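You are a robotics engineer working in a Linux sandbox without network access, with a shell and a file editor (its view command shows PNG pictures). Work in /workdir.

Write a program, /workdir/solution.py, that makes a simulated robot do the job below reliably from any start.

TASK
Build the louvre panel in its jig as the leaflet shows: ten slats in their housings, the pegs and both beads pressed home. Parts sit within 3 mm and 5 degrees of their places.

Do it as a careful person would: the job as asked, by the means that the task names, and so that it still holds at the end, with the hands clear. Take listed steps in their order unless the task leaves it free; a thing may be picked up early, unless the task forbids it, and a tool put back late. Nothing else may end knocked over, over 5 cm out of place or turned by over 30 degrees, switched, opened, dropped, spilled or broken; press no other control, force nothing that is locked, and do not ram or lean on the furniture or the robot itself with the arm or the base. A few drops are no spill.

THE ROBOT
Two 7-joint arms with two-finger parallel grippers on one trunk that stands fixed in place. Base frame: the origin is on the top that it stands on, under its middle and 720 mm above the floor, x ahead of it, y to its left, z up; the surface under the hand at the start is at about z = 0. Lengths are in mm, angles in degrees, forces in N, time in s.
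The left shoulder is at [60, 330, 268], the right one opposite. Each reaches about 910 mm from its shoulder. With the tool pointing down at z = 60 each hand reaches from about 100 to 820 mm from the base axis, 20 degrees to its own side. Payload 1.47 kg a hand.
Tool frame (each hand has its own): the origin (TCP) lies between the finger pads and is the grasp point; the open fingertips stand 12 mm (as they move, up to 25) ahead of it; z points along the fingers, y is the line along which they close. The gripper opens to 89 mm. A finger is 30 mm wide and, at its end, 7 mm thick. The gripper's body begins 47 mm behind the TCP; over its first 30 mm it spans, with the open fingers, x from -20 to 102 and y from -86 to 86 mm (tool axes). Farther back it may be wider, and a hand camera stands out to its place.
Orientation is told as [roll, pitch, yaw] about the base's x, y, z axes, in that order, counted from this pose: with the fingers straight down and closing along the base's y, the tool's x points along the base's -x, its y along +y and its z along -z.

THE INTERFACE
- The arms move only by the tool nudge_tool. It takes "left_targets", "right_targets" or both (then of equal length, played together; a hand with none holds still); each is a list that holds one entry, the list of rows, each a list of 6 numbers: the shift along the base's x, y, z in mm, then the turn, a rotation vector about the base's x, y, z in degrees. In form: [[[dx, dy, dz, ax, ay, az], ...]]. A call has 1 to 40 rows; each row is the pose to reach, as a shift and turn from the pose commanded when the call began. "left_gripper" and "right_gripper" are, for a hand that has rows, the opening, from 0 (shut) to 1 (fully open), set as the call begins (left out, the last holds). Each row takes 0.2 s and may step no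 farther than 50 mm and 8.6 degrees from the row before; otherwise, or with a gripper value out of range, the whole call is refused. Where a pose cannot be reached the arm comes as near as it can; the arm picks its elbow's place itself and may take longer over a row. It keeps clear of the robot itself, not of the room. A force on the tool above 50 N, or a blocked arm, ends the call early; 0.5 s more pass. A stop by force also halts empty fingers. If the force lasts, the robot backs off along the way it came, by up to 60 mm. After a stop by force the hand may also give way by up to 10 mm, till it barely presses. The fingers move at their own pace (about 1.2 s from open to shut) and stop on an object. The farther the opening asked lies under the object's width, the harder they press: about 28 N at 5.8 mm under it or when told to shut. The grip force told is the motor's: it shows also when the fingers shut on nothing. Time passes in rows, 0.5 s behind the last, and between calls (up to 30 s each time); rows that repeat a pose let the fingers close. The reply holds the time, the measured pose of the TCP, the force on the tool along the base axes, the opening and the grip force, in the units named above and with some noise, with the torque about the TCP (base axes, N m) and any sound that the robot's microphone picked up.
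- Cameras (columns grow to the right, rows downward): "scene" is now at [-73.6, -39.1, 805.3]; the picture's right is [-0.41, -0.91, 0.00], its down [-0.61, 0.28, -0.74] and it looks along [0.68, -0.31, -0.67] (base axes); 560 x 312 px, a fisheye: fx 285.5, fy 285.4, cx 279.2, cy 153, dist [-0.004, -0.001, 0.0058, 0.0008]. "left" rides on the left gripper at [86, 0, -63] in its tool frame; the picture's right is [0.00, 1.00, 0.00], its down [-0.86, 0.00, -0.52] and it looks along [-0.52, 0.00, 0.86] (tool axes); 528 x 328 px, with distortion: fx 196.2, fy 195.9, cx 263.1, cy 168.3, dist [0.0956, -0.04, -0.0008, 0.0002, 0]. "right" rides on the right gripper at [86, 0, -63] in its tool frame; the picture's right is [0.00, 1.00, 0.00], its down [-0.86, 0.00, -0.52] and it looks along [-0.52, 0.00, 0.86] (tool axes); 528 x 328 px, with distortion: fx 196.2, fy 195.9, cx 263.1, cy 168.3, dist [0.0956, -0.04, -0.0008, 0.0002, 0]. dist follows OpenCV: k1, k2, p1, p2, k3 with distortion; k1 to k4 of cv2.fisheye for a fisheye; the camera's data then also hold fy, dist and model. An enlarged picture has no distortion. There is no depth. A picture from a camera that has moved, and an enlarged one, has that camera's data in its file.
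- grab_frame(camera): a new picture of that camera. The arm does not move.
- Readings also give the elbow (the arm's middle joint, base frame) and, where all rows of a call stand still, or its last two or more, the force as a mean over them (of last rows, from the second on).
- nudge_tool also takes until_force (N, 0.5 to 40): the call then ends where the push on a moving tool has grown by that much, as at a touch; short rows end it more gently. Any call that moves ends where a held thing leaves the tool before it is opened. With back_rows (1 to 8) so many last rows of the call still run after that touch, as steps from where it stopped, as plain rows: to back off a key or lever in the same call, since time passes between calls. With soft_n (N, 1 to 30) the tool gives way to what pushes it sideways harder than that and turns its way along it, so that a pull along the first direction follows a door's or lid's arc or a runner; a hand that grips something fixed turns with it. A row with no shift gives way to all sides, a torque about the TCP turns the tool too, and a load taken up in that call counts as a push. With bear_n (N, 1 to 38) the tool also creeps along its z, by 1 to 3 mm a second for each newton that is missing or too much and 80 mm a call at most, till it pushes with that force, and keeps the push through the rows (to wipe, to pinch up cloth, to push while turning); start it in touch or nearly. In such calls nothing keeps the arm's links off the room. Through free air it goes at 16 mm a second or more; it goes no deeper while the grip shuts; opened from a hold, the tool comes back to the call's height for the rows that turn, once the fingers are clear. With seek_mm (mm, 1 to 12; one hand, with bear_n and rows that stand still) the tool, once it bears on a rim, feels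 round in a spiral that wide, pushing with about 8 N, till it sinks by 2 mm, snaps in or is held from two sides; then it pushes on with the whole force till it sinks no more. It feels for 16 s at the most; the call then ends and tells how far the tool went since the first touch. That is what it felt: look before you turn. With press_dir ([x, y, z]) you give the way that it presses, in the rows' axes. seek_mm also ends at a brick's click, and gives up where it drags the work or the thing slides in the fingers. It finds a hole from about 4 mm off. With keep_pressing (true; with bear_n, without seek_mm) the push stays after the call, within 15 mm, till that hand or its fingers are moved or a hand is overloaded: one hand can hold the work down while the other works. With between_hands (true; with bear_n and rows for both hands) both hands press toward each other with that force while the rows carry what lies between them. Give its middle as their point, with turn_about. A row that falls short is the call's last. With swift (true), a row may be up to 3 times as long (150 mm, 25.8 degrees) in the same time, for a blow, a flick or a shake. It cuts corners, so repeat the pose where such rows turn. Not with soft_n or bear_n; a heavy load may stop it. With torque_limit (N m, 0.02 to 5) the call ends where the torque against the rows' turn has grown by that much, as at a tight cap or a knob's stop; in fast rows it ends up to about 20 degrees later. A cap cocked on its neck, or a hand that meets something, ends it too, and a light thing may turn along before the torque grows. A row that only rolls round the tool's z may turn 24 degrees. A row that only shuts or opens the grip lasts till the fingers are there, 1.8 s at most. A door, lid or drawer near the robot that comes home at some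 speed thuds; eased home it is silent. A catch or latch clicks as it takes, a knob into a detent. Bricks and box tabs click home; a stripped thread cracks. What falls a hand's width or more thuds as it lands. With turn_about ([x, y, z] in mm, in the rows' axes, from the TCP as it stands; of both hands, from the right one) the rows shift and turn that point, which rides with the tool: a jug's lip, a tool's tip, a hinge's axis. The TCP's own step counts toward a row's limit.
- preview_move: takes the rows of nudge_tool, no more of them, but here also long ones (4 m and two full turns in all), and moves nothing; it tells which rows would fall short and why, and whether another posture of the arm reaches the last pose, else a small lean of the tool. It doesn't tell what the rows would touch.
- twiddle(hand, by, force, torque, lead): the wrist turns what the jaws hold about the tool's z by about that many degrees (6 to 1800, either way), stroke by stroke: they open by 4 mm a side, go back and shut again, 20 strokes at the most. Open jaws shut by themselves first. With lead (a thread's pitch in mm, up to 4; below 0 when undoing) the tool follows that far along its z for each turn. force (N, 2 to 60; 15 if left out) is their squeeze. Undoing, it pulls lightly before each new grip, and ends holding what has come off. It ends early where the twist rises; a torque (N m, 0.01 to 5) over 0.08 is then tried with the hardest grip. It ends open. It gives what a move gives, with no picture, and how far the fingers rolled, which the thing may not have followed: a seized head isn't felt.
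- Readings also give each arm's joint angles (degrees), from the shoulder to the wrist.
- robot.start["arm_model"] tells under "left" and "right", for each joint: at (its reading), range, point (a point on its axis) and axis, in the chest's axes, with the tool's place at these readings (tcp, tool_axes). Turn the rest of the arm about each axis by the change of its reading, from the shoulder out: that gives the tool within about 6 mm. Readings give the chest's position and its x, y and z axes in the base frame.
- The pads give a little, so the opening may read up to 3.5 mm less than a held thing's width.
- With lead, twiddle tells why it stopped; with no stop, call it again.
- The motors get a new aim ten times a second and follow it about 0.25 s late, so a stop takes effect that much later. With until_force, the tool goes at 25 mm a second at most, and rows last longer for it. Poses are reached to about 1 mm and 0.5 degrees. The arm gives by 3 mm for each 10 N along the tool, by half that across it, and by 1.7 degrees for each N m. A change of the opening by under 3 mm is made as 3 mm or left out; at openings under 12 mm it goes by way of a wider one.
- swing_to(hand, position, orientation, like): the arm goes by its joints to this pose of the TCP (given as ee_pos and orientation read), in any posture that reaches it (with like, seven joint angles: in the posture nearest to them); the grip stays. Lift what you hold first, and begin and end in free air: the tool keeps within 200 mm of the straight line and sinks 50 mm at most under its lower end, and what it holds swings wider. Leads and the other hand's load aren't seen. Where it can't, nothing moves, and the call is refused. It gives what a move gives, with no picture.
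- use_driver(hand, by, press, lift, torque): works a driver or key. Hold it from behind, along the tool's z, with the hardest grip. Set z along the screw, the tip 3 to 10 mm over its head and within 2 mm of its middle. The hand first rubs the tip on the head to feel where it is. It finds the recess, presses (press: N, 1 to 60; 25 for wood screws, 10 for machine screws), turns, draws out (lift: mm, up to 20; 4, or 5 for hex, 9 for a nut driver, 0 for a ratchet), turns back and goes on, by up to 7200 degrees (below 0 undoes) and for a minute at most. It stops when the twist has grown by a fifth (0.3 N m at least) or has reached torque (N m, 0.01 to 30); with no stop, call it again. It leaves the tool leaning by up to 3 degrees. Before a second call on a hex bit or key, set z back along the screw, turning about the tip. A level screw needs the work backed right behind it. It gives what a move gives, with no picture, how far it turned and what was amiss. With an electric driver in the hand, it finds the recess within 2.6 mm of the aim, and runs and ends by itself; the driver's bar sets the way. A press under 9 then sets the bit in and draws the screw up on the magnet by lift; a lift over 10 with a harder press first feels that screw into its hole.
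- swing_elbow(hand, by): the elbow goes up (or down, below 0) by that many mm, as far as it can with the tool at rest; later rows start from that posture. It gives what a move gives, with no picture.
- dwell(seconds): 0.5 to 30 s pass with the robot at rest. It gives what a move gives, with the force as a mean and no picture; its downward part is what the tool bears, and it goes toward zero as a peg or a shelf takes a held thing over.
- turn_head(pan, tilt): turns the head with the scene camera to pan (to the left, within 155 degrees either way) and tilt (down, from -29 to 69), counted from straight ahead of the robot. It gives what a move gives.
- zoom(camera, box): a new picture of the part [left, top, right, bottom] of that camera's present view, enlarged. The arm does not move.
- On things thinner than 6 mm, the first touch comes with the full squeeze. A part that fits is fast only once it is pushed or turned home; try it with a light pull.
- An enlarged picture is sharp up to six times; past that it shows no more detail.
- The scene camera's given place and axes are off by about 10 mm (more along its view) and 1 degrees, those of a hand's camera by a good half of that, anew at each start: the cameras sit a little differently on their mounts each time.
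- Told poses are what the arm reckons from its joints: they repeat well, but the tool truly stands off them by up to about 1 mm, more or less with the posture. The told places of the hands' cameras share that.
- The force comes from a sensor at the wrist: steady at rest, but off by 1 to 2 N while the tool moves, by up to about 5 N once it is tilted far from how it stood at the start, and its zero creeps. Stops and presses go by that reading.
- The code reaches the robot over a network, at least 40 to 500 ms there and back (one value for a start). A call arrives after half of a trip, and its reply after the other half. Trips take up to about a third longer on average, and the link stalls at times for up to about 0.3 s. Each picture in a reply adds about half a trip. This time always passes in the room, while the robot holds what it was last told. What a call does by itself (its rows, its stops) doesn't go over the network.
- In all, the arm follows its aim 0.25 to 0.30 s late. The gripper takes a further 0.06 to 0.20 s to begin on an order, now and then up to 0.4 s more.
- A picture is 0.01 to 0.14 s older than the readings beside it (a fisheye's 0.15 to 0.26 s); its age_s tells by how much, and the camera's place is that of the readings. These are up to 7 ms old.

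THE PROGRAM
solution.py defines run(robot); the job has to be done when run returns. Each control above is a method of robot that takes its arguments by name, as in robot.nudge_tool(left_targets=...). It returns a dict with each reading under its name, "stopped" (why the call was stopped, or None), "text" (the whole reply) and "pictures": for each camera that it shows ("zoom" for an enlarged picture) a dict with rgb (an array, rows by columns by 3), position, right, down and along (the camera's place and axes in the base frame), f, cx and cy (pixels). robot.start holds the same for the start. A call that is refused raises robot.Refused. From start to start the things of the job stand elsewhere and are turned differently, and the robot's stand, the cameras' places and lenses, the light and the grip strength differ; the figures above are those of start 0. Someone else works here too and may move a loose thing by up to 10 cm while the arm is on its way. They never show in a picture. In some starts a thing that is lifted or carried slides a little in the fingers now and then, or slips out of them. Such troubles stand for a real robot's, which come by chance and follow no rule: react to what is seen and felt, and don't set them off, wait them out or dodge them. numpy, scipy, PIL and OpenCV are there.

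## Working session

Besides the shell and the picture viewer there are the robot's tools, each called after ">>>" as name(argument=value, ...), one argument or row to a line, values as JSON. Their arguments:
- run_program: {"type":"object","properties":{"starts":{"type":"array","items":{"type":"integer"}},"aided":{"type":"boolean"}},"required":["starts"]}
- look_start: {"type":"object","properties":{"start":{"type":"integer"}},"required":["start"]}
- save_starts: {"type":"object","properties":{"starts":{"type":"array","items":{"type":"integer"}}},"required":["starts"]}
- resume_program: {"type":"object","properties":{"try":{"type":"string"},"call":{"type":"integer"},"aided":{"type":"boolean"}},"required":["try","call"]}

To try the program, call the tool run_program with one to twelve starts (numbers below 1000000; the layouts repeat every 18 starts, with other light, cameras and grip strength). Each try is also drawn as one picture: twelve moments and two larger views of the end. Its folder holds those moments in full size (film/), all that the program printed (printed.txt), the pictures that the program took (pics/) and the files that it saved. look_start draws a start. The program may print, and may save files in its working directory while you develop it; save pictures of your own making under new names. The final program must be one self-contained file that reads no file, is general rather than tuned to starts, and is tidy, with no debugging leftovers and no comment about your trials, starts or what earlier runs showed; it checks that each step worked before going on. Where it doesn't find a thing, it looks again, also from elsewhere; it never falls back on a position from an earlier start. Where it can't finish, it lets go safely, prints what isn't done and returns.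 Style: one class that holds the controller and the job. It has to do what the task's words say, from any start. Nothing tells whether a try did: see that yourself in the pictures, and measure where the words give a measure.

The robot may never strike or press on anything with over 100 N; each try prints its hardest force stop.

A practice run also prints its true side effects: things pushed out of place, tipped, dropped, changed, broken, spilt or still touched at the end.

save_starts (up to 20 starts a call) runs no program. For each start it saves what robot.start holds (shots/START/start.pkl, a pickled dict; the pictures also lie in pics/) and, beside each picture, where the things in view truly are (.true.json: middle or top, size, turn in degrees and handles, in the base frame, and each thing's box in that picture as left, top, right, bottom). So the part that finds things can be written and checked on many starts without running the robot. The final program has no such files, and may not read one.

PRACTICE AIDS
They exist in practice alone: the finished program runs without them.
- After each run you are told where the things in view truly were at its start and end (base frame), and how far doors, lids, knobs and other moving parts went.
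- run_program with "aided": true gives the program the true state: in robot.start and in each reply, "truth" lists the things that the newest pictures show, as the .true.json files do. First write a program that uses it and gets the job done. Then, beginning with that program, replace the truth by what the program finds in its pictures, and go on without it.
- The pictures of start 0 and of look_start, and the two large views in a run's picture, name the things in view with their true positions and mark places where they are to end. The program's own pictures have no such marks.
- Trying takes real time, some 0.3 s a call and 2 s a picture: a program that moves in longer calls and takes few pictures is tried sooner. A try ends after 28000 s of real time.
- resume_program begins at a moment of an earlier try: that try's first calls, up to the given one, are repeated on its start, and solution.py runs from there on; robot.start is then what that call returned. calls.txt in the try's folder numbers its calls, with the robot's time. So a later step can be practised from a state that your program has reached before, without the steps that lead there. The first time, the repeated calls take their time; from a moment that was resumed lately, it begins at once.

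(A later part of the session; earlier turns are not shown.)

```bash
cd /workdir && cat src/d_motion.py src/e_plan.py
```

```text
    # Moving

    def tool(self, hand):
        pose = frame(self.reading[hand + '_ee_pos'])
        pose[:3, :3] = Rotation.from_euler('xyz', self.reading[hand + '_orientation'], degrees=True).as_matrix()
        return pose @ DOWN

    def width(self, hand):
        return self.reading[hand + '_grip_width']

    def hand_boxes(self, hand):
        return self.tool(hand) @ gripper(self.width(hand))

    def call(self, control, **arguments):
        """Uses a control of the robot and keeps what the reply tells."""
        reply = getattr(self.robot, control)(**arguments)
        self.reading = {**self.reading, **reply}
        self.snapped |= any(row.startswith('heard') and 'snap' in row for row in reply['text'].splitlines())
        if self.hold:
            self.hold.part.pose = self.tool(self.hold.hand) @ inv(self.hold.pose)
        return reply

    def move(self, hand, *poses, step=40, rest=0, opening=None, **options):
        """Takes the tool through the poses; returns whether a touch ended the way.

        Rows count from the commanded pose, which no reply gives: it is reckoned along, and evened out with the
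        measured pose after each free move.
        """
        path = [self.aim[hand]]
        for pose in poses or path[:]:
            path += between(hand, path[-1], pose, step)
        path = path[1:] + path[-1:] * rest
        free = poses and not options
        if opening is not None:
            options[hand + '_gripper'] = float(opening / FULLY_OPEN)
        while path:
            start = self.aim[hand]
            rows = np.array([np.r_[pose[:3, 3] - start[:3, 3], turn_of(pose @ inv(start))] for pose in path[:40]])
            rows = rows[:20] if norm(rows[:, 3:], axis=1).max() > 165 else rows
            stopped = self.call('nudge_tool', **{hand + '_targets': [rows.tolist()]}, **options)['stopped'] or ''
            self.aim[hand], path, tool = path[len(rows) - 1], path[len(rows):], self.tool(hand)
            touched = "on the row's line" in stopped
            if touched:
                way = unit(rows[-1, :3])
                self.aim[hand], self.samples[hand] = frame(way * (way @ (tool - start)[:3, 3])) @ start, 1
            elif stopped or 'bear_n' in options:
                self.aim[hand], self.samples[hand] = tool, 0
            elif free and not path:
                self.samples[hand] = min(self.samples[hand] + 1, 8)
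                miss = inv(self.aim[hand]) @ tool
                share = 1 if norm(miss[:3, 3]) > 4 else 1 / self.samples[hand]
                self.aim[hand] = self.aim[hand] @ frame(share * miss[:3, 3], share * turn_of(miss))
            if self.hold and self.hold.hand == hand and ('left the tool' in stopped or self.width(hand) < 2):
                part, self.hold = self.hold.part, None
                self.lose(part)
                raise RuntimeError(f'the {part.shape.name} slipped out of the fingers')
            if stopped and free:
                raise RuntimeError(f'the {hand} arm was stopped on its way')
            if stopped:
                return True
        return False

    def shift(self, hand, by, **options):
        return self.move(hand, frame(by) @ self.aim[hand], **options)

    def travel(self, hand, goal, opening=None):
        """Takes the tool to the goal along the lowest way that keeps it and its load clear of everything."""
        if not self.hold and goal is not PARKS[hand]:
            self.park(OTHER[hand])
        start, world = self.aim[hand], self.known()
        boxes = gripper(max(self.width(hand), opening or 0))
        if self.hold and self.hold.hand == hand:
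            form, world = self.hold.part.shape, self.known(self.hold.part)
            boxes = np.concatenate([boxes, inv(self.hold.pose) @ grown(form.boxes, form.half.max() / 12)])
        world = np.concatenate([solid(world), self.hand_boxes(OTHER[hand])])
        ways = []
        for level in min(start[2, 3], goal[2, 3]) + np.arange(0, 260, 15):
            ends = [frame(max(level - pose[2, 3], 0) * Z) @ pose for pose in (start, goal)]
            ways.append((min(gap(pose @ boxes, world) for pose in [ends[0], *between(hand, *ends, 20)]), ends))
            if ways[-1][0] > 15:
                break
        room, ends = max(ways, key=lambda way: way[0])
        if room < 0:
            raise RuntimeError(f'there is no free way for the {hand} hand')
        self.move(hand, *ends, goal, step=20 if self.hold else 35, opening=opening)
        if norm((self.tool(hand) - goal)[:3, 3]) > 10:
            raise RuntimeError(f'the {hand} hand fell short')
        if not self.hold:
            self.raise_elbow(hand)

    def raise_elbow(self, hand):
        """Brings a sunken elbow up again, unless that would turn the right shoulder's bulge towards the leaflet."""
        twist = self.reading[hand + '_joint angles'][2]
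        if abs(twist) > 28 and (hand == 'left' or twist > 0 or bearing(hand, self.aim[hand][:3, 3]) > 0):
            with suppress(self.robot.Refused):
                self.call('swing_elbow', hand=hand, by=40)
                self.aim[hand], self.samples[hand] = self.tool(hand), 1

    def park(self, hand):
        if norm((self.aim[hand] - PARKS[hand])[:3, 3]) > 20:
            self.travel(hand, PARKS[hand])

    def look_at(self, hand, point, height, yaw=0, zoom=()):
        """Views of the point from about that high above it, with the hand turned by yaw from its easiest posture."""
        out, world, options = unit((point - SHOULDERS[hand]) * (1, 1, 0)), solid(self.known()), []
        for lean, back, rise in product((0, 15, 30), range(0, 241, 30), range(0, 161, 40)):
            tool = backed(pointing(point - back * out, bearing(hand, point) + 180 + yaw, lean * np.cross(-Z, out)), height + rise)
            options.append((strain(hand, tool) + lean / 10 + (back + rise) / 15, tool))
        for cost, tool in sorted(options, key=lambda option: option[0]):
            if cost < np.inf and gap(tool @ gripper(FULLY_OPEN), world) > 15:
                self.travel(hand, tool, FULLY_OPEN)
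                return self.see(hand, *zoom)
        return []

    def look_down(self, x, y):
        """A wide view from high above this place."""
        self.travel(nearer((x, y)), pointing((x - 30, y, 300), lean=-25 * Y), FULLY_OPEN)
        return self.see(nearer((x, y)))

    # Planning

    def ways_to_pick(self, part, grips):
        """The holds with which the part can be taken from where it lies, each as a chain of one with its cost."""
        world, chains = solid(self.known(part)), []
        tools = part.pose @ np.reshape([g.pose for g in grips], (-1, 4, 4))
        for hand in OTHER:
            costs = np.where(leaning(tools) < 50, strain(hand, tools) + (leaning(tools) / 20) ** 2, np.inf)
            for g, tool, cost in zip(grips, tools, costs):
                if cost < np.inf:
                    shut = gap(tool @ gripper(g.width), world)
                    tight, opening = min((cramp(min(shut, gap(swept(tool, g.width + spare), world))) + extra, g.width + spare)
                                         for spare, extra in ((18, 0), (10, 2), (6, 5)))
                    hold = Record(hand=hand, part=part, pose=g.pose, width=g.width, opening=opening, depth=g.depth,
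                                  exact=grips is part.shape.grips)
                    chains.append((cost + g.cost + tight, [hold]))
        return [chain for chain in chains if chain[0] < np.inf]

    def way_to_seat(self, hold, seat, world, turns):
        """The cost of seating a part from this hold, the best of these turns in the seat and how short to let go."""
        tools = self.jig.pose @ seat.pose @ turns @ hold.pose
        way = self.jig.pose[:3, :3] @ seat.way
        costs = np.where(tools[:, :3, 2] @ way < -0.75, strain(hold.hand, tools), np.inf)
        options = [(np.inf, 0, 0)]
        for i in np.argsort(costs)[:6]:
            for extra, short in enumerate(seat.shorts if costs[i] < min(options)[0] else ()):
                boxes = np.concatenate([frame(short * way) @ tools[i] @ gripper(width) for width in (hold.width, seat.opening)])
                options.append((costs[i] + 2 * extra + cramp(gap(boxes, world)), i, short))
        cost, i, short = min(options)
        return cost, turns[i], short

    def way_to_meet(self, giver, taker):
        """The cost of passing a part from one hold to another, and the part's pose for that."""
        room = gap(swept(giver.pose, giver.width, [0]), swept(taker.pose, taker.width + 14, (0, 25)))
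        if room > 2:
            room = min(room, gap(swept(giver.pose, giver.width + 14, (0, 25)), swept(taker.pose, taker.width, [0])))
        if room <= 2:
            return np.inf, None
        across = unit((backed(giver.pose, 200) - backed(taker.pose, 200))[:3, 3]) * np.sign(SHOULDERS[giver.hand][1])
        ahead = unit(np.cross(across, 0.01 * (X + 2 * Y + 3 * Z) - giver.pose[:3, 2] - taker.pose[:3, 2]))
        middle = frame((giver.pose + taker.pose)[:3, 3] / 2)
        middle[:3, :3] = np.c_[ahead, across, np.cross(ahead, across)]
        poses = frame(self.jig.pose[0, 3] * X) @ MEETINGS @ inv(middle)
        costs = sum(strain(h.hand, poses @ h.pose) + (leaning(poses @ h.pose) / 50) ** 2 for h in (giver, taker))
        costs += strain(taker.hand, backed(poses @ taker.pose, 100)) / 2
        return costs.min() + cramp(room - 2), poses[costs.argmin()]

    def plan(self, part, seat):
        """The cheapest chain of holds from where the part is into the seat, with at most two changes of hands."""
        world, seating, best = solid(self.known(part)), {}, (np.inf, [])

        def to_seat(hold):
            key = hold.hand, id(hold.pose)
            if key not in seating:
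                seating[key] = self.way_to_seat(hold, seat, world, part.shape.alike)[0]
            return seating[key]

        chains = [(0, [self.hold])] if self.hold else self.ways_to_pick(part, part.shape.grips)
        for changes_left, breadth in ((2, 24), (1, 40), (0, 0)):
            best = min([best] + [(cost + to_seat(holds[-1]), holds) for cost, holds in chains], key=lambda chain: chain[0])
            chains = sorted((chain for chain in chains if chain[0] + 20 < best[0]), key=lambda chain: chain[0])
            longer = []
            for hand, g in product(OTHER, part.shape.grips):
                hold = Record(hand=OTHER[hand], part=part, pose=g.pose, width=g.width, opening=g.width + 14, exact=True)
                givers = [chain for chain in chains if chain[1][-1].hand == hand][:breadth]
                if givers and (changes_left > 1 or to_seat(hold) < np.inf):
                    longer.append(min(((cost + 15 + g.cost + self.way_to_meet(holds[-1], hold)[0], holds + [hold])
                                       for cost, holds in givers), key=lambda chain: chain[0]))
            chains = [chain for chain in longer if chain[0] < np.inf]
        return best[1]
```

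```bash
cd /workdir && cat src/f_job.py
```

```text
    # Finding

    def put_jig(self, pose):
        for thing in [self.jig, *self.bench]:
            thing.pose = pose

    def set_up(self):
        """Finds the jig, learns from it how each camera sits on its hand, and takes stock of the parts."""
        for hand in OTHER:
            self.travel(hand, PARKS[hand], FULLY_OPEN)
        for x, y in product((500, 440, 560), (-130, 130, -330, 330)):
            views, found = self.look_down(x, y), Record(shape=LOADED_JIG, pose=None)
            if self.search(found, views, box((250, 750), (-700, 700), (14, 22))):
                if self.align([found], views, (10, 10, 10, 1, 1, 3), (6, 4, 2, 1, 0.5)) > self.FOUND:
                    self.put_jig(frame(found.pose[:3, 3] * (1, 1, 0), turn_of(found.pose) * Z))
                    if all(self.calibrate(hand) for hand in sorted(OTHER, key=lambda hand: hand != views[0].camera)):
                        self.parts = [Record(shape=form, pose=self.jig.pose @ pose, seat=None) for form, pose in SUPPLY]
                        self.take_stock()
                        return self.calibrate_head()
                    self.put_jig(None)
        raise RuntimeError('the jig was not found')

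    def calibrate(self, hand):
        """Fits the hand camera's mount to views of the jig from several sides; returns whether that worked."""
        views = []
        for x, height, yaw in ((-40, 150, 80), (0, 190, 0), (-40, 150, -80), (-40, 260, 0)):
            views += self.look_at(hand, apply(self.jig.pose, x * X), height, yaw)
        self.mount[hand] = np.eye(4)
        group = [self.jig, Record(shape=HINGE_STILE, pose=self.jig.pose @ HINGE_SEAT)]
        score = self.align(group, views, (20, 20, 0.01, 0.01, 0.01, 3), (10, 6, 4, 2, 1, 0.5, 0.5), mount=hand)
        self.put_jig(self.jig.pose)
        if score > self.FOUND:
            self.balance(views)
        return score > self.FOUND

    def calibrate_head(self):
        """Turns the head to the jig and fits its camera's mount to what it shows."""
        for hand in OTHER:
            self.park(hand)
        x, y, z = self.jig.pose[:3, 3] - self.overview['position']
        self.call('turn_head', pan=np.degrees(np.arctan2(y, x)), tilt=np.degrees(np.arctan2(-z, np.hypot(x, y))))
        self.overview = self.call('grab_frame', camera='scene')['pictures']['scene']
        views, group, results = self.see_from_head(self.jig.pose[:3, 3]), [self.jig, *self.parts], []
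        for x, y in product(range(-42, 43, 6), repeat=2):
            self.mount['scene'] = frame((x, y, 0))
            results.append((self.agreement(group[:3], views, 3), self.mount['scene']))
        self.mount['scene'] = max(results, key=lambda result: result[0])[1]
        self.align(group[:3], views, (0,) * 6, (4, 3, 2, 1, 0.7), mount='scene')
        self.balance(views)

    def take_stock(self):
        """Looks over the whole table, measures the loose parts and searches for those that aren't where expected."""
        places = apply(self.jig.pose, [(-20, 380, 0), (40, 250, 0), (-20, 40, 0), (40, -130, 0), (-20, -300, 0), (40, -430, 0)])
        views = [view for x, y, _ in places for view in self.look_down(x, y)]
        for part in self.loose():
            if part.pose is not None:
                self.align([part], views, LYING, (2, 1, 0.5))
                self.tell_apart(part, views)
                if self.agreement([part], views) < self.SEEN:
                    self.lose(part)
        hopeless = set()
        for part in self.loose():
            if part.pose is None and part.shape.name not in hopeless and not self.track_down(part, views, self.jig.pose @ TABLE):
                hopeless.add(part.shape.name)

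    def track_down(self, part, views, region):
        """Searches the views for a lost part and looks closely at what turns up; returns whether it is found."""
        form = part.shape
        places = [pose for other, pose in SUPPLY if other is form]
        places += [frame(out * seat.way) @ seat.pose for seat in SEATS for out in {0, seat.shorts[0]}
                   if seat.shape is form and not self.filled(seat)]
        twins = [thing.pose for thing in self.known() if thing.shape is form]
        hints = [pose for pose in [part.last, *(self.jig.pose @ places)] if not among(form, pose, twins, 15, 30)]
        for _ in range(3):
            if self.search(part, views, region, hints, part.phantoms) < self.SEEN:
                break
            seen, point = part.pose, part.pose[:3, 3]
            close = [view for yaw in (-75, 0, 75) for view in self.look_over(nearer(point), part, yaw)]
            if self.refit(part, close, (3,) * 6, self.slid(part)) > self.FOUND:
                self.tell_apart(part, close)
                return True
            part.phantoms.append(seen)
        part.pose = None
        return False

    def find(self, part):
        """Looks for a lost part: round its last place, then over the whole table, then closely from place to place."""
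        part.sought = True
        grid = apply(self.jig.pose, [(x, y, 20) for y in range(-450, 451, 180) for x in (-90, 110)])
        last = part.last[:3, 3] * (1, 1, 0) + 20 * Z
        for point in [last, None, *grid[np.argsort(norm(grid - last, axis=1))]]:
            if point is None:
                self.take_stock()
            else:
                height = 130 + part.shape.half.max() / 2
                views = [view for yaw in (-80, 0, 80) for view in self.look_at(nearer(point), point, height, yaw)]
                self.track_down(part, views, frame(point * (1, 1, 0)) @ box((-300, 300), (-300, 300), (-5, 100)))
            if part.pose is not None:
                return
        print(f'A {part.shape.name} is nowhere to be seen.')

    def track_frame(self, views, point):
        """Fits the jig with what is built into it to the views."""
        group = [self.jig] + [part for part in self.parts if part.seat]
        score = self.align(group, views, (2, 2, 0.01, 0.01, 0.01, 0.4), (2, 1, 0.5), frame(point))
        self.put_jig(self.jig.pose)
        return score

    def track_load(self):
        """Measures how the held part sits in the fingers; returns the views of that hand.

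        A hand sees a bar edge on, so whether that has swung or sunk is judged from the head.
        """
        part, hand, form = self.hold.part, self.hold.hand, self.hold.part.shape
        views, above = self.see(hand, *self.closely(part)), [] if form is PEG else self.see_from_head(part.pose[:3, 3])
        pads, before, borne_out = self.tool(hand) @ frame(18 * Z), part.pose, self.agreement([part], above)
        score = self.refit(part, views + above, (2, 0.3, 1.5, 0.3, 4, 0.3), pads @ IN_FINGERS @ inv(pads) @ before, pads)
        if above:
            if self.agreement([part], above) < borne_out + 0.08 or same(form, part.pose, before, 3, 2.5):
                part.pose = before
            score = self.align([part], views, (1.5 if form is SLAT else 0.2, 0.3, 0, 0.3, 0, 0.3), (1.5, 0.7), pads)
        self.hold.pose = inv(part.pose) @ self.tool(hand)
        if score < self.SEEN:
            raise RuntimeError(f'the {form.name} does not sit in the fingers as it should')
        return views

    def closely(self, part):
        """The points of a part that call for an enlarged picture."""
        return [part.pose[:3, 3]] if part.shape is PEG else []

    def look_over(self, hand, part, yaw=0):
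        """Views from just so high that they show the whole part."""
        return self.look_at(hand, part.pose[:3, 3], 80 + part.shape.half.max() / 2, yaw, self.closely(part))

    def slid(self, part):
        """Poses that a lying part may have slid to while it still looks much the same."""
        return SIDEWAYS @ part.pose if part.shape is PEG else part.pose @ LENGTHWISE

    # Handling

    def close_on(self, hold):
        """Shuts the fingers and checks that they have the part."""
        self.move(hold.hand, opening=0)
        if self.width(hold.hand) < 2 or hold.exact and abs(self.width(hold.hand) - hold.width) > 3:
            self.move(hold.hand, opening=hold.opening)
            self.move(hold.hand, backed(self.aim[hold.hand], 50), step=10)
            return False
        return True

    def pick(self, hold):
        """Takes a lying part, unless the close views show that it needs another plan."""
        hand, part, planned, views = hold.hand, hold.part, hold.part.pose, []
        for distance in (110, 45):
            self.travel(hand, backed(part.pose @ hold.pose, distance), hold.opening)
            newest = self.see(hand, *self.closely(part))
            views += newest
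            if part.shape.half[0] < 120:
                self.refit(part, views, LYING, self.slid(part))
            else:
                self.refit(part, views, (0.2, 3, 0.2, 0.3, 0.1, 2), self.slid(part), along(apply(part.pose, [[0 * X, X]]))[0])
            if self.agreement([part], newest) < self.SEEN:
                self.lose(part)
                raise RuntimeError(f'the {part.shape.name} is not where it was')
            if not same(part.shape, part.pose, planned, 8, 10):
                return
        goal, world = part.pose @ hold.pose, solid(self.known(part))
        self.move(hand, backed(goal, 35), step=10)
        grounded = gap(goal @ gripper(hold.width), world) < 2
        if self.move(hand, backed(goal, -2 * grounded), step=2.5, until_force=4):
            if (inv(goal) @ self.tool(hand))[2, 3] < min(-3, 6 - hold.depth):
                self.lose(part)
                raise RuntimeError(f'the fingers met something above the {part.shape.name}')
            self.move(hand, backed(self.aim[hand], 0.7))
        if not self.close_on(hold):
            self.lose(part)
            raise RuntimeError(f'the fingers missed the {part.shape.name}')
        self.hold = Record(**{**vars(hold), 'pose': hold.pose @ frame((inv(goal) @ self.tool(hand))[2, 3] * Z)})
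        edgeways = part.shape is SLAT and abs(part.pose[2, 2]) > 0.5
        self.shift(hand, 50 * (part.pose[:3, 2] * np.sign(part.pose[2, 2]) if edgeways else Z), step=9)
        if hold.exact and part.shape is not SLAT:
            self.track_load()

    def hand_over(self, taker):
        """Passes the held part to the other hand."""
        giver, part, hand = self.hold, self.hold.part, taker.hand
        pose, world = self.way_to_meet(giver, taker)[1], solid(self.known(part))
        boxes = np.concatenate([part.shape.boxes, swept(giver.pose, giver.width, [0]), swept(taker.pose, taker.opening, (0, 100))])
        while gap(pose @ boxes, world) < 18:
            pose = frame(10 * Z) @ pose
        self.travel(giver.hand, pose @ giver.pose)
        self.track_load()
        if self.way_to_meet(giver, taker)[0] == np.inf:
            return
        self.travel(hand, backed(part.pose @ taker.pose, 100), taker.opening)
        self.move(hand, backed(part.pose @ taker.pose, 40), step=10)
        views, tool = self.see(hand, *self.closely(part)), self.tool(hand)
        score = self.refit(part, views, (2, 2, 2, 1, 1, 1), tool @ SIDEWAYS @ inv(tool) @ part.pose)
        goal = part.pose @ taker.pose
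        self.move(hand, backed(goal, 40))
        reached = score > self.SEEN and not self.move(hand, goal, step=2.5, until_force=4)
        if not (reached and self.close_on(taker)):
            self.move(hand, backed(goal, 100), step=15)
            self.park(hand)
            raise RuntimeError(f'the {hand} hand could not take the {part.shape.name} over')
        self.hold = taker
        self.move(giver.hand, opening=giver.width + 14)
        self.move(giver.hand, backed(self.aim[giver.hand], 100), step=12)
        self.park(giver.hand)
        self.track_load()

    def release(self, opening, way):
        """Lets go of the held part and draws the hand back."""
        hand, self.hold = self.hold.hand, None
        self.move(hand, opening=opening)
        self.shift(hand, 55 * way, step=10)

    def lay_down(self):
        """Puts the held part on the nearest free spot of the board."""
        hold, form, world = self.hold, self.hold.part.shape, solid(self.known(self.hold.part))
        boxes = np.concatenate([form.boxes, hold.pose @ gripper(hold.width + 14)])
        shut = any(part.seat and part.shape is SLAT for part in self.parts)
        options = []
        for x, y, yaw in product(range(-120, 181, 20), range(-420, 421, 30), (90, 180, 270)):
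            pose = self.jig.pose @ frame((x, y, 0)) @ pointing(0 * Z, yaw) @ frame(turn=-turn_of(hold.pose))
            pose = frame((18 - extent(pose @ boxes)[0, 2]) * Z) @ pose
            over = abs(extent(inv(self.jig.pose @ BOARD.boxes[0]) @ pose @ form.boxes)[:, :2]).max() > 1
            cost = 80 * over + 50 * (shut and abs(x) < 130 and abs(y) < 220) + norm((pose - hold.part.pose)[:3, 3]) / 50
            room = gap(pose @ boxes, np.delete(world, np.nonzero(world[:, 2, 3] < 10), 0))
            options.append((cost + strain(hold.hand, pose @ hold.pose) - 4 * room, pose @ hold.pose))
        self.travel(hold.hand, frame(45 * Z) @ min(options, key=lambda option: option[0])[1])
        self.shift(hold.hand, -55 * Z, step=2.5, until_force=3)
        self.release(hold.width + 14, Z)
        self.lose(hold.part)

    def over(self, seat, distance):
        """The tool's pose that has the held part so far out of the seat."""
        return self.jig.pose @ frame(distance * seat.way) @ seat.pose @ self.hold.pose

    def way_out(self, seat):
        return self.jig.pose[:3, :3] @ seat.way

    def height(self, part, seat):
        """How far the part is from the end of its way into the seat."""
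        return (part.pose - self.jig.pose @ seat.pose)[:3, 3] @ self.way_out(seat)

    def entered(self, part, seat):
        """Whether both ends of the part are in line with the seat and far enough in."""
        home, ends = self.jig.pose @ seat.pose, np.outer(SIDES, part.shape.half * X)
        aside = np.cross(apply(part.pose, ends * np.sign(part.pose[:3, 0] @ home[:3, 0])) - apply(home, ends), self.way_out(seat))
        return self.height(part, seat) < seat.play and norm(aside, axis=1).max() < 4 and same(part.shape, part.pose, home, 50, 15)

    def spiral_in(self, seat, short):
        """Lowers the held part and, where it meets a rim, feels round for the way in."""
        part, hand = self.hold.part, self.hold.hand
        self.move(hand, self.over(seat, seat.hover))
        self.move(hand, self.over(seat, short - 2), step=2, until_force=5)
        if self.height(part, seat) > short + 2.5:
            self.move(hand, rest=10, bear_n=10, seek_mm=seat.seek, press_dir=(-self.way_out(seat)).tolist())
            if self.height(part, seat) < short + 4 and not seat.snap:
                self.move(hand, self.over(seat, short + 0.5), step=1, until_force=4)

    def sidle_in(self, seat, short):
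        """Lowers a part that just fits between the stiles, stepping away from whichever end catches."""
        part, hand, aside = self.hold.part, self.hold.hand, frame(self.jig.pose[:3, :3] @ seat.aside)
        for _ in range(8):
            self.move(hand, aside @ self.over(seat, seat.hover), step=7, rest=2)
            idle = np.array(self.reading[hand + '_torque'])
            self.move(hand, aside @ self.over(seat, short - 2), step=2, until_force=5)
            if self.height(part, seat) < seat.play:
                if seat.aside.any():
                    self.move(hand, self.over(seat, self.height(part, seat) + 0.5), step=0.7, until_force=4)
                return
            self.shift(hand, -1.2 * self.way_out(seat), rest=3, until_force=10)
            twist = (self.reading[hand + '_torque'] - idle) @ self.jig.pose[:3, 1]
            self.hold.pose = frame(0.8 * np.sign(twist) * X) @ self.hold.pose

    def insert(self, seat):
        """Lines the held part up over its seat, feels it in and lets go."""
        hold, part, hand = self.hold, self.hold.part, self.hold.hand
        hold.pose = self.way_to_seat(hold, seat, solid(self.known(part)), part.shape.alike)[1] @ hold.pose
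        self.travel(hand, self.over(seat, seat.hover + 20))
        for distance in (seat.hover + 20, seat.hover):
            self.move(hand, self.over(seat, distance), step=7)
            if self.track_frame(self.track_load(), self.over(seat, 0)[:3, 3]) < self.SEEN:
                raise RuntimeError('the frame is not where it was')
            cost, _, short = self.way_to_seat(hold, seat, solid(self.known(part)), FLIPS[:1])
            if cost == np.inf:
                return
        self.snapped = False
        (self.spiral_in if seat.seek else self.sidle_in)(seat, short)
        height = self.height(part, seat)
        if height > max(seat.play, short + 2.5):
            self.shift(hand, (seat.hover + 20 - height) * self.way_out(seat), step=7)
            raise RuntimeError('it does not go in')
        self.release(seat.opening, self.way_out(seat))
        if seat.snap:
            part.pose = self.jig.pose @ frame(min(height, seat.play - 1) * seat.way) @ seat.pose
        else:
            self.check_seat(part, seat, hand)

    def check_seat(self, part, seat, hand):
        """Measures a part that should be in the seat."""
        views, axes = self.look_over(hand, part), frame(seat.pose[:3, 3], upright(seat.way))
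        self.track_frame(views, part.pose[:3, 3])
        starts = self.jig.pose @ axes @ IN_SEAT @ inv(axes) @ seat.pose
        if self.refit(part, views, (1, 1, 4, 1, 1, 1), starts, self.jig.pose @ axes) < self.SEEN:
            self.lose(part)
            raise RuntimeError(f'the {part.shape.name} is not in its place')
        self.tell_apart(part, views)

    def press(self, part, seat, force):
        """Feels for the part's middle with shut fingers and presses on it if it has entered.

        Returns the hand and the height at which that ended.
        """
        way = self.way_out(seat)
        top = apply(self.jig.pose, seat.pose[:3, 3]) + way * (21 if part.shape is PEG else part.shape.half[2])
        tools = [(hand, backed(pointing(top, yaw, upright(way)), tip_reach(0))) for hand in OTHER
                 for yaw in ((0, 180) if part.shape is SLAT else (90, 180, 270))]
        hand, tool = min(tools, key=lambda option: strain(*option) + norm(self.aim[option[0]][:3, 3] - top) / 100)
        self.travel(hand, backed(tool, seat.play + 35), 0)
        self.move(hand, backed(tool, seat.play + 12), step=10)
        if self.move(hand, backed(tool, -4), step=2, until_force=3) and (self.tool(hand) - tool)[:3, 3] @ way < seat.play:
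            self.move(hand, rest=20, bear_n=force, soft_n=2)
        height = (self.tool(hand) - tool)[:3, 3] @ way
        self.shift(hand, 75 * way, step=15)
        return hand, height

    def drive_home(self, part, seat):
        """Finishes a part that has entered its seat."""
        if seat.snap:
            height = self.press(part, seat, seat.snap)[1]
            if not (self.snapped or part.shape is PEG and -3 < height < 1):
                if not -3 < height < seat.play:
                    self.lose(part)
                raise RuntimeError('it did not snap in')
        elif self.height(part, seat) > 2:
            self.check_seat(part, seat, self.press(part, seat, 6)[0])
            if not self.entered(part, seat) or self.height(part, seat) > 2:
                raise RuntimeError('it is not home')
        part.pose, part.seat, self.snapped = self.jig.pose @ seat.pose, seat, False

    # The job

    def advance(self, seat):
        """Takes the next step towards filling the seat."""
        if self.hold:
            holds = self.hold.exact and self.plan(self.hold.part, seat)
            if not holds:
                return self.lay_down()
            return self.hand_over(holds[1]) if len(holds) > 1 else self.insert(seat)
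        parts = self.loose(seat.shape)
        for part in parts:
            if part.pose is None and not part.sought:
                return self.find(part)
        parts = [part for part in parts if part.pose is not None]
        for part in parts:
            if self.entered(part, seat):
                return self.drive_home(part, seat)
        home = self.jig.pose @ seat.pose
        for part in sorted(parts, key=lambda part: norm((part.pose - home)[:3, 3]) - 20 * part.pose[2, 3]):
            if part.shape is PEG:
                part.pose = along(apply(part.pose, [[0 * X, X + 1e-3 * Y]]))[0]
            holds = self.plan(part, seat)
            if holds:
                return self.pick(holds[0])
        chains = [chain for part in parts for chain in self.ways_to_pick(part, pinches(part.shape, part.pose))]
        if chains:
            return self.pick(min(chains, key=lambda chain: chain[0])[1][0])
        for part in self.loose(seat.shape):
            part.sought = False
            if part.pose is not None:
                self.lose(part)
        raise RuntimeError(f'no {seat.shape.name} can be taken')

    def fill(self, seat):
        """Works on the seat till it is filled or too much has gone wrong; returns whether it is filled."""
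        troubles = 0
        for _ in range(40):
            if self.filled(seat) or troubles == 9:
                break
            try:
                self.advance(seat)
            except (RuntimeError, self.robot.Refused) as trouble:
                print(f'{seat.name}: {trouble}')
                troubles += 1
                if self.hold and troubles % 3 == 0:
                    with suppress(RuntimeError, self.robot.Refused):
                        self.lay_down()
        return self.filled(seat)

    def inspect(self, seats):
        """Looks the seats over once more; a part that isn't seen at home there counts as loose again."""
        points = apply(self.jig.pose, [(0, -110, 30), (0, 110, 30)])
        views = [view for point in points for view in self.look_at(nearer(self.jig.pose[:3, 3]), point, 190)]
        self.track_frame(views, self.jig.pose[:3, 3])
        for part, seat in [(part, seat) for part in self.parts for seat in seats if part.seat is seat and not seat.snap]:
            home = part.pose
            if self.align([part], views, (1,) * 6, (1.5, 0.7)) > self.SEEN and same(part.shape, part.pose, home, 2, 4):
                part.pose = home
            else:
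                part.pose, part.seat = home, None
                with suppress(RuntimeError):
                    self.check_seat(part, seat, nearer(home[:3, 3]))

    def complete(self, seats):
        """Fills the seats in their order and checks them; returns whether they all hold their parts."""
        if not all(self.fill(seat) for seat in seats):
            return False
        if not seats[-1].snap:
            self.inspect(seats)
        return all(self.fill(seat) for seat in seats)

    def build(self):
        try:
            self.set_up()
            all(self.complete(seats) for seats in (SEATS[:4], SEATS[4:18], SEATS[18:]))
        except (RuntimeError, self.robot.Refused) as trouble:
            print(f'Stopped: {trouble}')
        with suppress(RuntimeError, self.robot.Refused):
            if self.hold:
                self.lay_down()
            for hand in OTHER:
                self.park(hand)
        missing = [seat.name for seat in SEATS if not self.filled(seat)]
        print('Not done: ' + ', '.join(missing) if missing else 'The panel is built.')


def run(robot):
    Louvre(robot).build()
```

```bash
cd /workdir && cat dev/h.py dev/z_log.py dev/z_drop.py dev/sum.py dev/state.py dev/z_state.py dev/z_cont.py dev/p2.py; ls runs | tail -20
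```

```text
import sys,os,glob,json,pickle,time
import numpy as np
from PIL import Image
np.set_printoptions(precision=2,suppress=True,linewidth=200)
src=''.join(open(f).read() for f in sorted(glob.glob('/workdir/src/[a-y]_*.py')))
open('/tmp/lv.py','w').write(src); sys.path.insert(0,'/tmp')
from lv import *
CAM=np.eye(4); CAM[:3,:3]=np.array([[0,1,0],[-.856,0,-.517],[-.517,0,.856]]).T; CAM[:3,3]=[86,0,-63]
def loadpic(f):
    d=json.load(open(f[:-4]+'.json')); d={k:(np.array(v) if isinstance(v,list) else v) for k,v in d.items()}
    d['rgb']=np.array(Image.open(f).convert('RGB')); return d
def loadview(L,f,hand=None,opening=88.8):
    p=loadpic(f); T=frame(p['position']); T[:3,:3]=np.c_[p['right'],p['down'],p['along']]
    v=L.make_view(hand or ('left' if 'left' in os.path.basename(f) else 'right'),p,T@inv(CAM),opening); v.file=f; return v
def overlay(L,view,things,scale=2,crop=None,colors=((255,0,255),(0,0,255),(255,0,0),(0,200,0))):
    im=cv2.resize(view.image.clip(0,255).astype(np.uint8),None,fx=scale,fy=scale,interpolation=cv2.INTER_CUBIC)
    al=[]
    for i,(t,e) in enumerate(zip(things,L.visible(things,view))):
        if not len(e): continue
        P=apply(t.pose,e[:,0]); W=e[:,1]@t.pose[:3,:3].T
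        a=(L.project(view,P-W*.7)[0]+.5)*scale-.5; b=(L.project(view,P+W*.7)[0]+.5)*scale-.5; al.append(a)
        for p,q in zip(a,b): cv2.line(im,tuple((p*16).astype(int)),tuple((q*16).astype(int)),colors[i%len(colors)],1,cv2.LINE_AA,4)
    if crop is not None and al:
        al=np.concatenate(al); lo=np.maximum(al.min(0)-crop,0).astype(int); hi=(al.max(0)+crop).astype(int); im=im[lo[1]:hi[1],lo[0]:hi[0]]
    return im
def sheet(ims,out,W=1600):
    rows=[];cur=[];w=0
    for im in ims:
        if im.shape[1]>W: im=cv2.resize(im,None,fx=W/im.shape[1],fy=W/im.shape[1],interpolation=cv2.INTER_AREA)
        if w+im.shape[1]>W: rows.append(cur);cur=[];w=0
        cur.append(im);w+=im.shape[1]+2
    rows.append(cur); H=sum(max(i.shape[0] for i in r)+2 for r in rows); S=np.zeros((H,W,3),np.uint8); y=0
    for r in rows:
        x=0
        for im in r: S[y:y+im.shape[0],x:x+im.shape[1]]=im[:,:W-x]; x+=im.shape[1]+2
        y+=max(i.shape[0] for i in r)+2
    Image.fromarray(S).save(out)
def six(T): return np.r_[T[:3,3],turn_of(T)]
def nominalF(start):
    k=start%18; return np.array([497,-127,0.])+{4:[0,-100,0],17:[0,-100,0],14:[0,-50,0],10:[-50,250,0]}.get(k,[0,0,0])

def dumps(run):
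    out=[]
    with open(run+'/dump.pkl','rb') as f:
        while True:
            try: out.append(pickle.load(f))
            except EOFError: return out
def restore(run,d):
    class R: start=pickle.load(open('/workdir/shots/1/start.pkl','rb'))
    L=Louvre(R); L.put_jig(d['jig']); L.mount=d['mount']; L.cast=d['cast']
    L.parts=[Record(shape=f,pose=p,seat=next((s for s in SEATS if s.name==n),None)) for (f,_),(p,n) in zip(SUPPLY,d['parts'])]
    fs=sorted((f for f in glob.glob(run+'/pics/*.png') if not os.path.basename(f).startswith('000_') and not f.endswith('_scene.png')),key=lambda f:int(os.path.basename(f).split('_')[0]))
    vs=[]
    for h,i,g in d['views']:
        v=L.make_view(h,loadpic(fs[i])); v.gripper=g.astype(float); v.file=fs[i]; vs.append(v)
    return L,L.parts[d['part']],vs


# ---- development only ----
import sys, time, functools, traceback, pickle
np.set_printoptions(precision=1, suppress=True, linewidth=220)
_depth = [0]
def _six(T): return np.r_[T[:3, 3], turn_of(T)]
def _say(*a): print(' ' * _depth[0] + ' '.join(str(x) for x in a), file=_LOG)
def _true(self, part):
    ts = [t for t in getattr(self, '_truth', []) if part.shape.name.split()[-1] in t['name'] and (('hinge' in t['name']) == ('hinge' in part.shape.name))]
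    if not ts or part.pose is None: return ''
    t = min(ts, key=lambda t: norm(np.array(t['centre']) - part.pose[:3, 3]))
    return 'err %s yaw %s tilt %s' % (part.pose[:3, 3] - t['centre'], t.get('yaw'), t.get('tilt'))
def _desc(x):
    if isinstance(x, Record):
        if hasattr(x, 'hand') and hasattr(x, 'part'): return '%s %s %s w%.0f o%.0f of %s' % (x.hand, 'grip' if x.exact else 'PINCH', _six(x.pose @ DOWN), x.width, x.opening, _desc(x.part))
        if hasattr(x, 'hover'): return x.name
        if hasattr(x, 'shape'): return '%s@%s' % (x.shape.name, None if x.pose is None else _six(x.pose))
        return '.'
    if isinstance(x, list): return '[%d]' % len(x)
    if isinstance(x, np.ndarray): return str(_six(x)) if x.shape == (4, 4) else (str(x) if x.size < 7 else '..')
    if isinstance(x, float): return '%.2f' % x
    return str(x)
def _wrap(name, before=True, after=None):
    f = getattr(Louvre, name)
    @functools.wraps(f)
    def g(self, *a, **k):
        if before: _say('>', name, *map(_desc, a), 't=%.0f' % self.reading['clock'])
        _depth[0] += 1; t0 = time.process_time()
        try: r = f(self, *a, **k)
        except RuntimeError as e:
            if before: _say('!!', name, e)
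            raise
        finally: _depth[0] -= 1
        if after: after(self, r, time.process_time() - t0, *a, **k)
        return r
    setattr(Louvre, name, g)
for _n in ('pick', 'hand_over', 'insert', 'lay_down', 'press', 'find', 'fill'): _wrap(_n)
_wrap('calibrate', True, lambda s, r, t, h: _say('mount', r, _six(s.mount[h]), 'jig', _six(s.jig.pose), 'cast', s.cast[h] * 100))
_wrap('calibrate_head', False, lambda s, r, t: _say('head', _six(s.mount['scene']), s.cast['scene'] * 100, '%.1fs' % t))
_wrap('search', False, lambda s, r, t, p, v, *a: _say('search %.2f' % r, _desc(p), _true(s, p) if p.shape is not LOADED_JIG else '', '%.1fs' % t))
_wrap('refit', False, lambda s, r, t, p, v, *a: _say('refit %.2f last %.2f' % (r, s.agreement([p], v[-1:])), _desc(p), _true(s, p), '#%d' % s._calls))
_wrap('track_load', False, lambda s, r, t: _say(' held', _six(s.hold.pose @ DOWN)))
_wrap('track_frame', False, lambda s, r, t, *a: _say('frame %.2f' % r, np.round(_six(s.jig.pose)[[0, 1, 5]], 2).tolist()))
_wrap('take_stock', True, lambda s, r, t: _say('stock missing', [p.shape.name for p in s.loose() if p.pose is None], '%.1fs' % t))
_wrap('inspect', True, lambda s, r, t, seats: _say('unfilled', [x.name for x in seats if not s.filled(x)]))
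_wrap('plan', False, lambda s, r, t, p, seat: (len(r) != 1 or t > 2) and _say('plan', _desc(p), '%.1fs' % t, *['\n      %s %s w%.0f' % (h.hand, _six(h.pose @ DOWN), h.width) for h in r]))
_wrap('check_seat', False, lambda s, r, t, p, seat, h: _say('height %.1f' % s.height(p, seat), s.entered(p, seat), 'yaw %.0f' % turn_of(p.pose)[2]))
def _called(s, r, t, control, **k):
    s._calls = getattr(s, '_calls', 0) + 1
    if r.get('truth') is not None and control == 'grab_frame': s._truth = r['truth']
    if control == 'nudge_tool':
        h = 'left' if 'left_targets' in k else 'right'
        J = np.round(r[h + '_joint angles']).astype(int)
        extra = [l for l in r['text'].split('\n') if not l.startswith(('left', 'right', 'chest', 'head', 'clock', 'stopped'))]
        opts = {a: b for a, b in k.items() if a in ('until_force', 'bear_n', 'seek_mm')}
        if opts or r['stopped'] or extra or J[1] > 49 or J[5] < 12 or abs(J[6]) > 165 or k.get(h + '_gripper') == 0:
            _say('.', '#%d' % s._calls, h[0], opts or '', r[h + '_ee_pos'], 'F', r[h + '_contact_force'], 'T', r[h + '_torque'], 'w', r[h + '_grip_width'], 'J', J.tolist(),
                 (r['stopped'] or '').replace('stopped in ', '').replace('the force on the tool changed by as much as was asked', 'TOUCH')[:70], extra or '')
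_wrap('call', False, _called)
_pics = [0]
def _made(s, r, t, *a): r.index = _pics[0]; _pics[0] += 1
_wrap('make_view', False, _made)
_FORMS = [HINGE_STILE, STILE, RAIL, SLAT, BEAD, PEG]
def _dumping(name):
    f = getattr(Louvre, name)
    def g(self, part, views, *a, **k):
        if self.parts and any(part is p for p in self.parts):
            with open('dump.pkl', 'ab') as out:
                pickle.dump(dict(name=name, call=self._calls, mount=self.mount, cast=self.cast, jig=self.jig.pose, part=[p is part for p in self.parts].index(True),
                                 parts=[(p.pose, p.seat and p.seat.name) for p in self.parts], views=[(v.camera, v.index, v.gripper.astype(np.float32)) for v in views],
                                 args=a[:1], pose=part.pose, truth=getattr(self, '_truth', None), held=bool(self.hold)), out)
        return f(self, part, views, *a, **k)
    setattr(Louvre, name, g)
_dumping('search'); _dumping('refit')
def run(robot):
    global _LOG
    _LOG = open('log.txt', 'w', buffering=1)
    if 'scene' not in robot.start.get('pictures', {}) or 'left_ee_pos' not in robot.start:
        robot.start = {**robot.dwell(seconds=0.5), 'pictures': {'scene': None}}
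    L = Louvre(robot)
    try: _main(L)
    except Exception:
        traceback.print_exc(file=_LOG); print(traceback.format_exc()[-600:])
    _say('END t=%.0f calls %d cpu %.0f' % (L.reading['clock'], L._calls, time.process_time()))
def _main(L): L.build()
import random
_rng = random.Random()
_P = {'closing stile': 0.4, 'rail': 0.4, 'peg': 0.45, 'slat': 0.45, 'bead': 0.6, 'hinge stile': 0}
_call0 = Louvre.call
def _call(self, control, **k):
    h = self.hold and self.hold.hand
    if control == 'nudge_tool' and h and h + '_targets' in k and len(k) == 1:
        rows, part = k[h + '_targets'][0], self.hold.part
        if not hasattr(self.hold, 'fuse'):
            part.drops = getattr(part, 'drops', 0)
            self.hold.fuse = _rng.randint(4, 36) if _rng.random() < _P[part.shape.name] * 0.5 ** part.drops else 1e9
        if self.hold.fuse <= len(rows):
            part.drops += 1
            _call0(self, control, **{h + '_targets': [rows[:max(self.hold.fuse, 1)]]})
            _say('DROP', _desc(part))
            _call0(self, control, **{h + '_targets': [[[0] * 6] * 2], h + '_gripper': min((self.width(h) + 14) / 88.8, 1)})
            return {**self.reading, 'stopped': 'the held thing left the tool'}
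        self.hold.fuse -= len(rows)
    return _call0(self, control, **k)
Louvre.call = _call
import sys,re,glob
for pat in sys.argv[1:]:
  for run in sorted(glob.glob('/workdir/runs/'+pat)):
    name=''; ev={}; lines=open(run+'/log.txt').read().split('\n'); out=[]
    for l in lines:
        m=re.match(r'> fill (.*) t=',l)
        if m: name=m.group(1)
        def add(k): ev.setdefault(name,[]).append(k)
        if "'seek_mm'" in l: add('s')
        if "'until_force': 10" in l: add('d')
        if '> hand_over' in l: add('H')
        if '> find' in l: add('F')
        if 'DROP' in l: add('*')
        if 'PINCH' in l and '> pick' in l: add('p')
        if '> lay_down' in l: add('L')
        if '> press' in l and not name.startswith(('peg','bead')): add('P')
        if '!!' in l and 'slipped' not in l: out.append('   %s: %s'%(name,l.strip()))
        if l.strip().startswith('. #') and ('row ' in l) and 'TOUCH' not in l and 'sank' not in l: out.append('   %s: %s'%(name,l.strip()[:230]))
        if 'unfilled' in l and '[]' not in l or 'Traceback' in l: out.append('   '+l)
    print(run.split('/')[-1],lines[-2],'|',' '.join('%s:%s'%(k.replace(' ',''),''.join(v)) for k,v in ev.items()))
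    for o in out: print(o)
"""state.py run call [hand] -> dev/z_state.py with _restore(L): the controller's state at the last dump up to that call"""
from h import *
import base64
run,call=sys.argv[1],int(sys.argv[2]); hand=sys.argv[3] if len(sys.argv)>3 else None
d=[d for d in dumps(run) if d['call']<=call][-1]
s=dict(mount={k:v.tolist() for k,v in d['mount'].items()},cast={k:v.tolist() for k,v in d['cast'].items()},jig=d['jig'].tolist(),part=d['part'],
       parts=[(None if p is None else p.round(5).tolist(),n) for p,n in d['parts']],hand=hand)
open('/workdir/dev/z_state.py','w').write('''
def _restore(L):
    s=%r
    L.mount={k:np.array(v) for k,v in s['mount'].items()}; L.cast={k:np.array(v) for k,v in s['cast'].items()}; L.put_jig(np.array(s['jig']))
    L.parts=[Record(shape=f,pose=L.jig.pose@q if p is None else np.array(p),seat=next((x for x in SEATS if x.name==n),None),misses=0) for (f,q),(p,n) in zip(SUPPLY,s['parts'])]
    for part,(p,n) in zip(L.parts,s['parts']):
        if p is None: L.lose(part)
    L.overview=L.call('grab_frame',camera='scene')['pictures']['scene']
    if s['hand']:
        p=L.parts[s['part']]; w=L.width(s['hand'])
        L.hold=Record(hand=s['hand'],part=p,pose=inv(p.pose)@L.tool(s['hand']),width=w,opening=w+14,exact=True)
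'''%s)
print(d['call'],d['name'],d['part'])

def _restore(L):
    s={'mount': {'right': [[0.9999999504634302, -2.4350918164613677e-05, 0.0003138155030771796, -0.6951607933215131], [2.00692906442547e-05, 0.9999070175753315, 0.01363656118049194, 2.234022412415082], [-0.00031411838653622295, -0.013636554206928846, 0.9999069685320733, 7.976278916102182], [0.0, 0.0, 0.0, 1.0]], 'left': [[0.999997840638718, 0.0019539340158273273, 0.0007077144643062251, -2.2528373236349997], [-0.0019532124048194104, 0.9999975734033898, -0.0010188957916090465, 5.023304564200628], [-0.0007097036021145412, 0.0010175112747742693, 0.9999992304955053, -2.363265083918923], [0.0, 0.0, 0.0, 1.0]], 'scene': [[0.9997309188696212, 0.015969495221668684, -0.01682453798673472, -8.157151632483721], [-0.015901458344173114, 0.9998648683913728, 0.004169961538230482, -4.506115065412228], [0.016888856640711488, -0.00390130479031016, 0.9998497618854058, 11.661502639732852], [0.0, 0.0, 0.0, 1.0]]}, 'cast': {'right': [-0.013720455169677737, 0.011026954650878912], 'left': [0.028096256256103513, 0.014613723754882818], 'scene': [0.04828935623168945, 0.03925499916076661]}, 'jig': [[0.9999984712430207, 0.001743034761138712, 0.00013907350434512916, 497.08937886118844], [-0.0017430241692415994, 0.9999984780255396, -7.624531475520923e-05, -125.78069641689699], [-0.00013920619091304184, 7.600278971529315e-05, 0.9999999874226068, 0.059478961439935335], [0.0, 0.0, 0.0, 1.0]], 'part': 15, 'parts': [([[0.00174, -1.0, 0.00014, 415.09395], [1.0, 0.00174, -8e-05, -125.64021], [8e-05, 0.00014, 1.0, 32.07089], [0.0, 0.0, 0.0, 1.0]], 'hinge stile'), ([[0.00174, -1.0, 0.00014, 579.0937], [1.0, 0.00174, -8e-05, -125.92606], [8e-05, 0.00014, 1.0, 32.04806], [0.0, 0.0, 0.0, 1.0]], 'closing stile'), ([[1.0, 0.00174, 0.00014, 496.79751], [-0.00174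, 1.0, -8e-05, -295.78288], [-0.00014, 8e-05, 1.0, 32.04656], [0.0, 0.0, 0.0, 1.0]], 'rail 2'), ([[1.0, 0.00174, 0.00014, 497.39015], [-0.00174, 1.0, -8e-05, 44.2166], [-0.00014, 8e-05, 1.0, 32.0724], [0.0, 0.0, 0.0, 1.0]], 'rail 1'), ([[0.99999, 0.00308, 0.00153, 521.44238], [-0.00308, 1.0, -0.00036, -363.23137], [-0.00153, 0.00035, 1.0, 26.11598], [0.0, 0.0, 0.0, 1.0]], None), ([[0.99999, 0.00317, 0.00047, 521.22765], [-0.00317, 0.99999, 0.00052, -417.16207], [-0.00047, -0.00052, 1.0, 26.23018], [0.0, 0.0, 0.0, 1.0]], None), ([[1.0, 0.00113, 0.00133, 497.31049], [-0.00174, 0.70716, 0.70705, -1.48333], [-0.00014, -0.70705, 0.70716, 32.06893], [0.0, 0.0, 0.0, 1.0]], 'slat 1'), ([[1.0, 0.00113, 0.00133, 497.21288], [-0.00174, 0.70716, 0.70705, -57.48324], [-0.00014, -0.70705, 0.70716, 32.06467], [0.0, 0.0, 0.0, 1.0]], 'slat 3'), ([[1.0, 0.00113, 0.00133, 497.11527], [-0.00174, 0.70716, 0.70705, -113.48315], [-0.00014, -0.70705, 0.70716, 32.06041], [0.0, 0.0, 0.0, 1.0]], 'slat 5'), ([[1.0, 0.00113, 0.00133, 497.01766], [-0.00174, 0.70716, 0.70705, -169.48307], [-0.00014, -0.70705, 0.70716, 32.05616], [0.0, 0.0, 0.0, 1.0]], 'slat 7'), ([[1.0, 0.00113, 0.00133, 496.92005], [-0.00174, 0.70716, 0.70705, -225.48298], [-0.00014, -0.70705, 0.70716, 32.0519], [0.0, 0.0, 0.0, 1.0]], 'slat 9'), ([[1.0, 0.00113, 0.00133, 497.26168], [-0.00174, 0.70716, 0.70705, -29.48328], [-0.00014, -0.70705, 0.70716, 32.0668], [0.0, 0.0, 0.0, 1.0]], 'slat 2'), ([[1.0, 0.00113, 0.00133, 497.16407], [-0.00174, 0.70716, 0.70705, -85.4832], [-0.00014, -0.70705, 0.70716, 32.06254], [0.0, 0.0, 0.0, 1.0]], 'slat 4'), ([[1.0, 0.00113, 0.00133, 497.06646], [-0.00174, 0.70716, 0.70705, -141.48311], [-0.00014, -0.70705, 0.70716, 32.05829], [0.0, 0.0, 0.0, 1.0]], 'slat 6'), ([[1.0, 0.00113, 0.00133, 496.96885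], [-0.00174, 0.70716, 0.70705, -197.48303], [-0.00014, -0.70705, 0.70716, 32.05403], [0.0, 0.0, 0.0, 1.0]], 'slat 8'), ([[-0.99442, 0.05604, -0.08936, 554.099], [-0.10547, -0.51939, 0.848, 92.97744], [0.00111, 0.8527, 0.52241, 27.29013], [0.0, 0.0, 0.0, 1.0]], None), ([[0.00014, 0.00174, -1.0, 579.39099], [-8e-05, 1.0, 0.00174, 44.07314], [1.0, 8e-05, 0.00014, 39.06098], [0.0, 0.0, 0.0, 1.0]], 'peg 1'), ([[0.00014, 0.00174, -1.0, 415.39124], [-8e-05, 1.0, 0.00174, 44.359], [1.0, 8e-05, 0.00014, 39.08381], [0.0, 0.0, 0.0, 1.0]], 'peg 2'), ([[0.00014, 0.00174, -1.0, 578.79836], [-8e-05, 1.0, 0.00174, -295.92634], [1.0, 8e-05, 0.00014, 39.03514], [0.0, 0.0, 0.0, 1.0]], 'peg 3'), ([[0.00014, 0.00174, -1.0, 414.79861], [-8e-05, 1.0, 0.00174, -295.64048], [1.0, 8e-05, 0.00014, 39.05797], [0.0, 0.0, 0.0, 1.0]], 'peg 4')], 'hand': None}
    L.mount={k:np.array(v) for k,v in s['mount'].items()}; L.cast={k:np.array(v) for k,v in s['cast'].items()}; L.put_jig(np.array(s['jig']))
    L.parts=[Record(shape=f,pose=L.jig.pose@q if p is None else np.array(p),seat=next((x for x in SEATS if x.name==n),None),misses=0) for (f,q),(p,n) in zip(SUPPLY,s['parts'])]
    for part,(p,n) in zip(L.parts,s['parts']):
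        if p is None: L.lose(part)
    L.overview=L.call('grab_frame',camera='scene')['pictures']['scene']
    if s['hand']:
        p=L.parts[s['part']]; w=L.width(s['hand'])
        L.hold=Record(hand=s['hand'],part=p,pose=inv(p.pose)@L.tool(s['hand']),width=w,opening=w+14)
def _main(L):
    _restore(L)
    L.set_up = lambda: None
    L.build()
from h import *
ims=[]
for run,c in [('033_start42',419),('033_start37',0),('033_start41',0),('033_start50',0)]:
    run='../runs/'+run; D=[d for d in dumps(run) if d['name']=='search' and SUPPLY[d['part']][0] is PEG and len(d['views'])==3]
    print(run,[d['call'] for d in D][:30])
    d=D[{'42':0,'37':1,'41':0,'50':0}[run[-2:]]]
    L,p,vs=restore(run,d)
    print([ (t['centre'],t.get('tilt')) for t in d['truth'] if 'peg' in t['name']])
    for v in vs[:2]:
        grid=np.moveaxis(np.indices(v.image.shape[:2])[::-1],0,-1)
        m=brown(*L.tints(v,grid))
        im=v.image.clip(0,255).astype(np.uint8); o=im.copy(); o[m]=(255,0,255)
        ims+= [im[40:340,150:540],o[40:340,150:540]]
sheet(ims,'/workdir/pics/v1.png',1570)
030_start27
030_start28
030_start29
030_start33
030_start35
031_start20
031_start21
031_start24
031_start25
031_start26
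031_start27
031_start31
031_start32
032_start21
033_start37
033_start40
033_start41
033_start42
033_start46
033_start50
```

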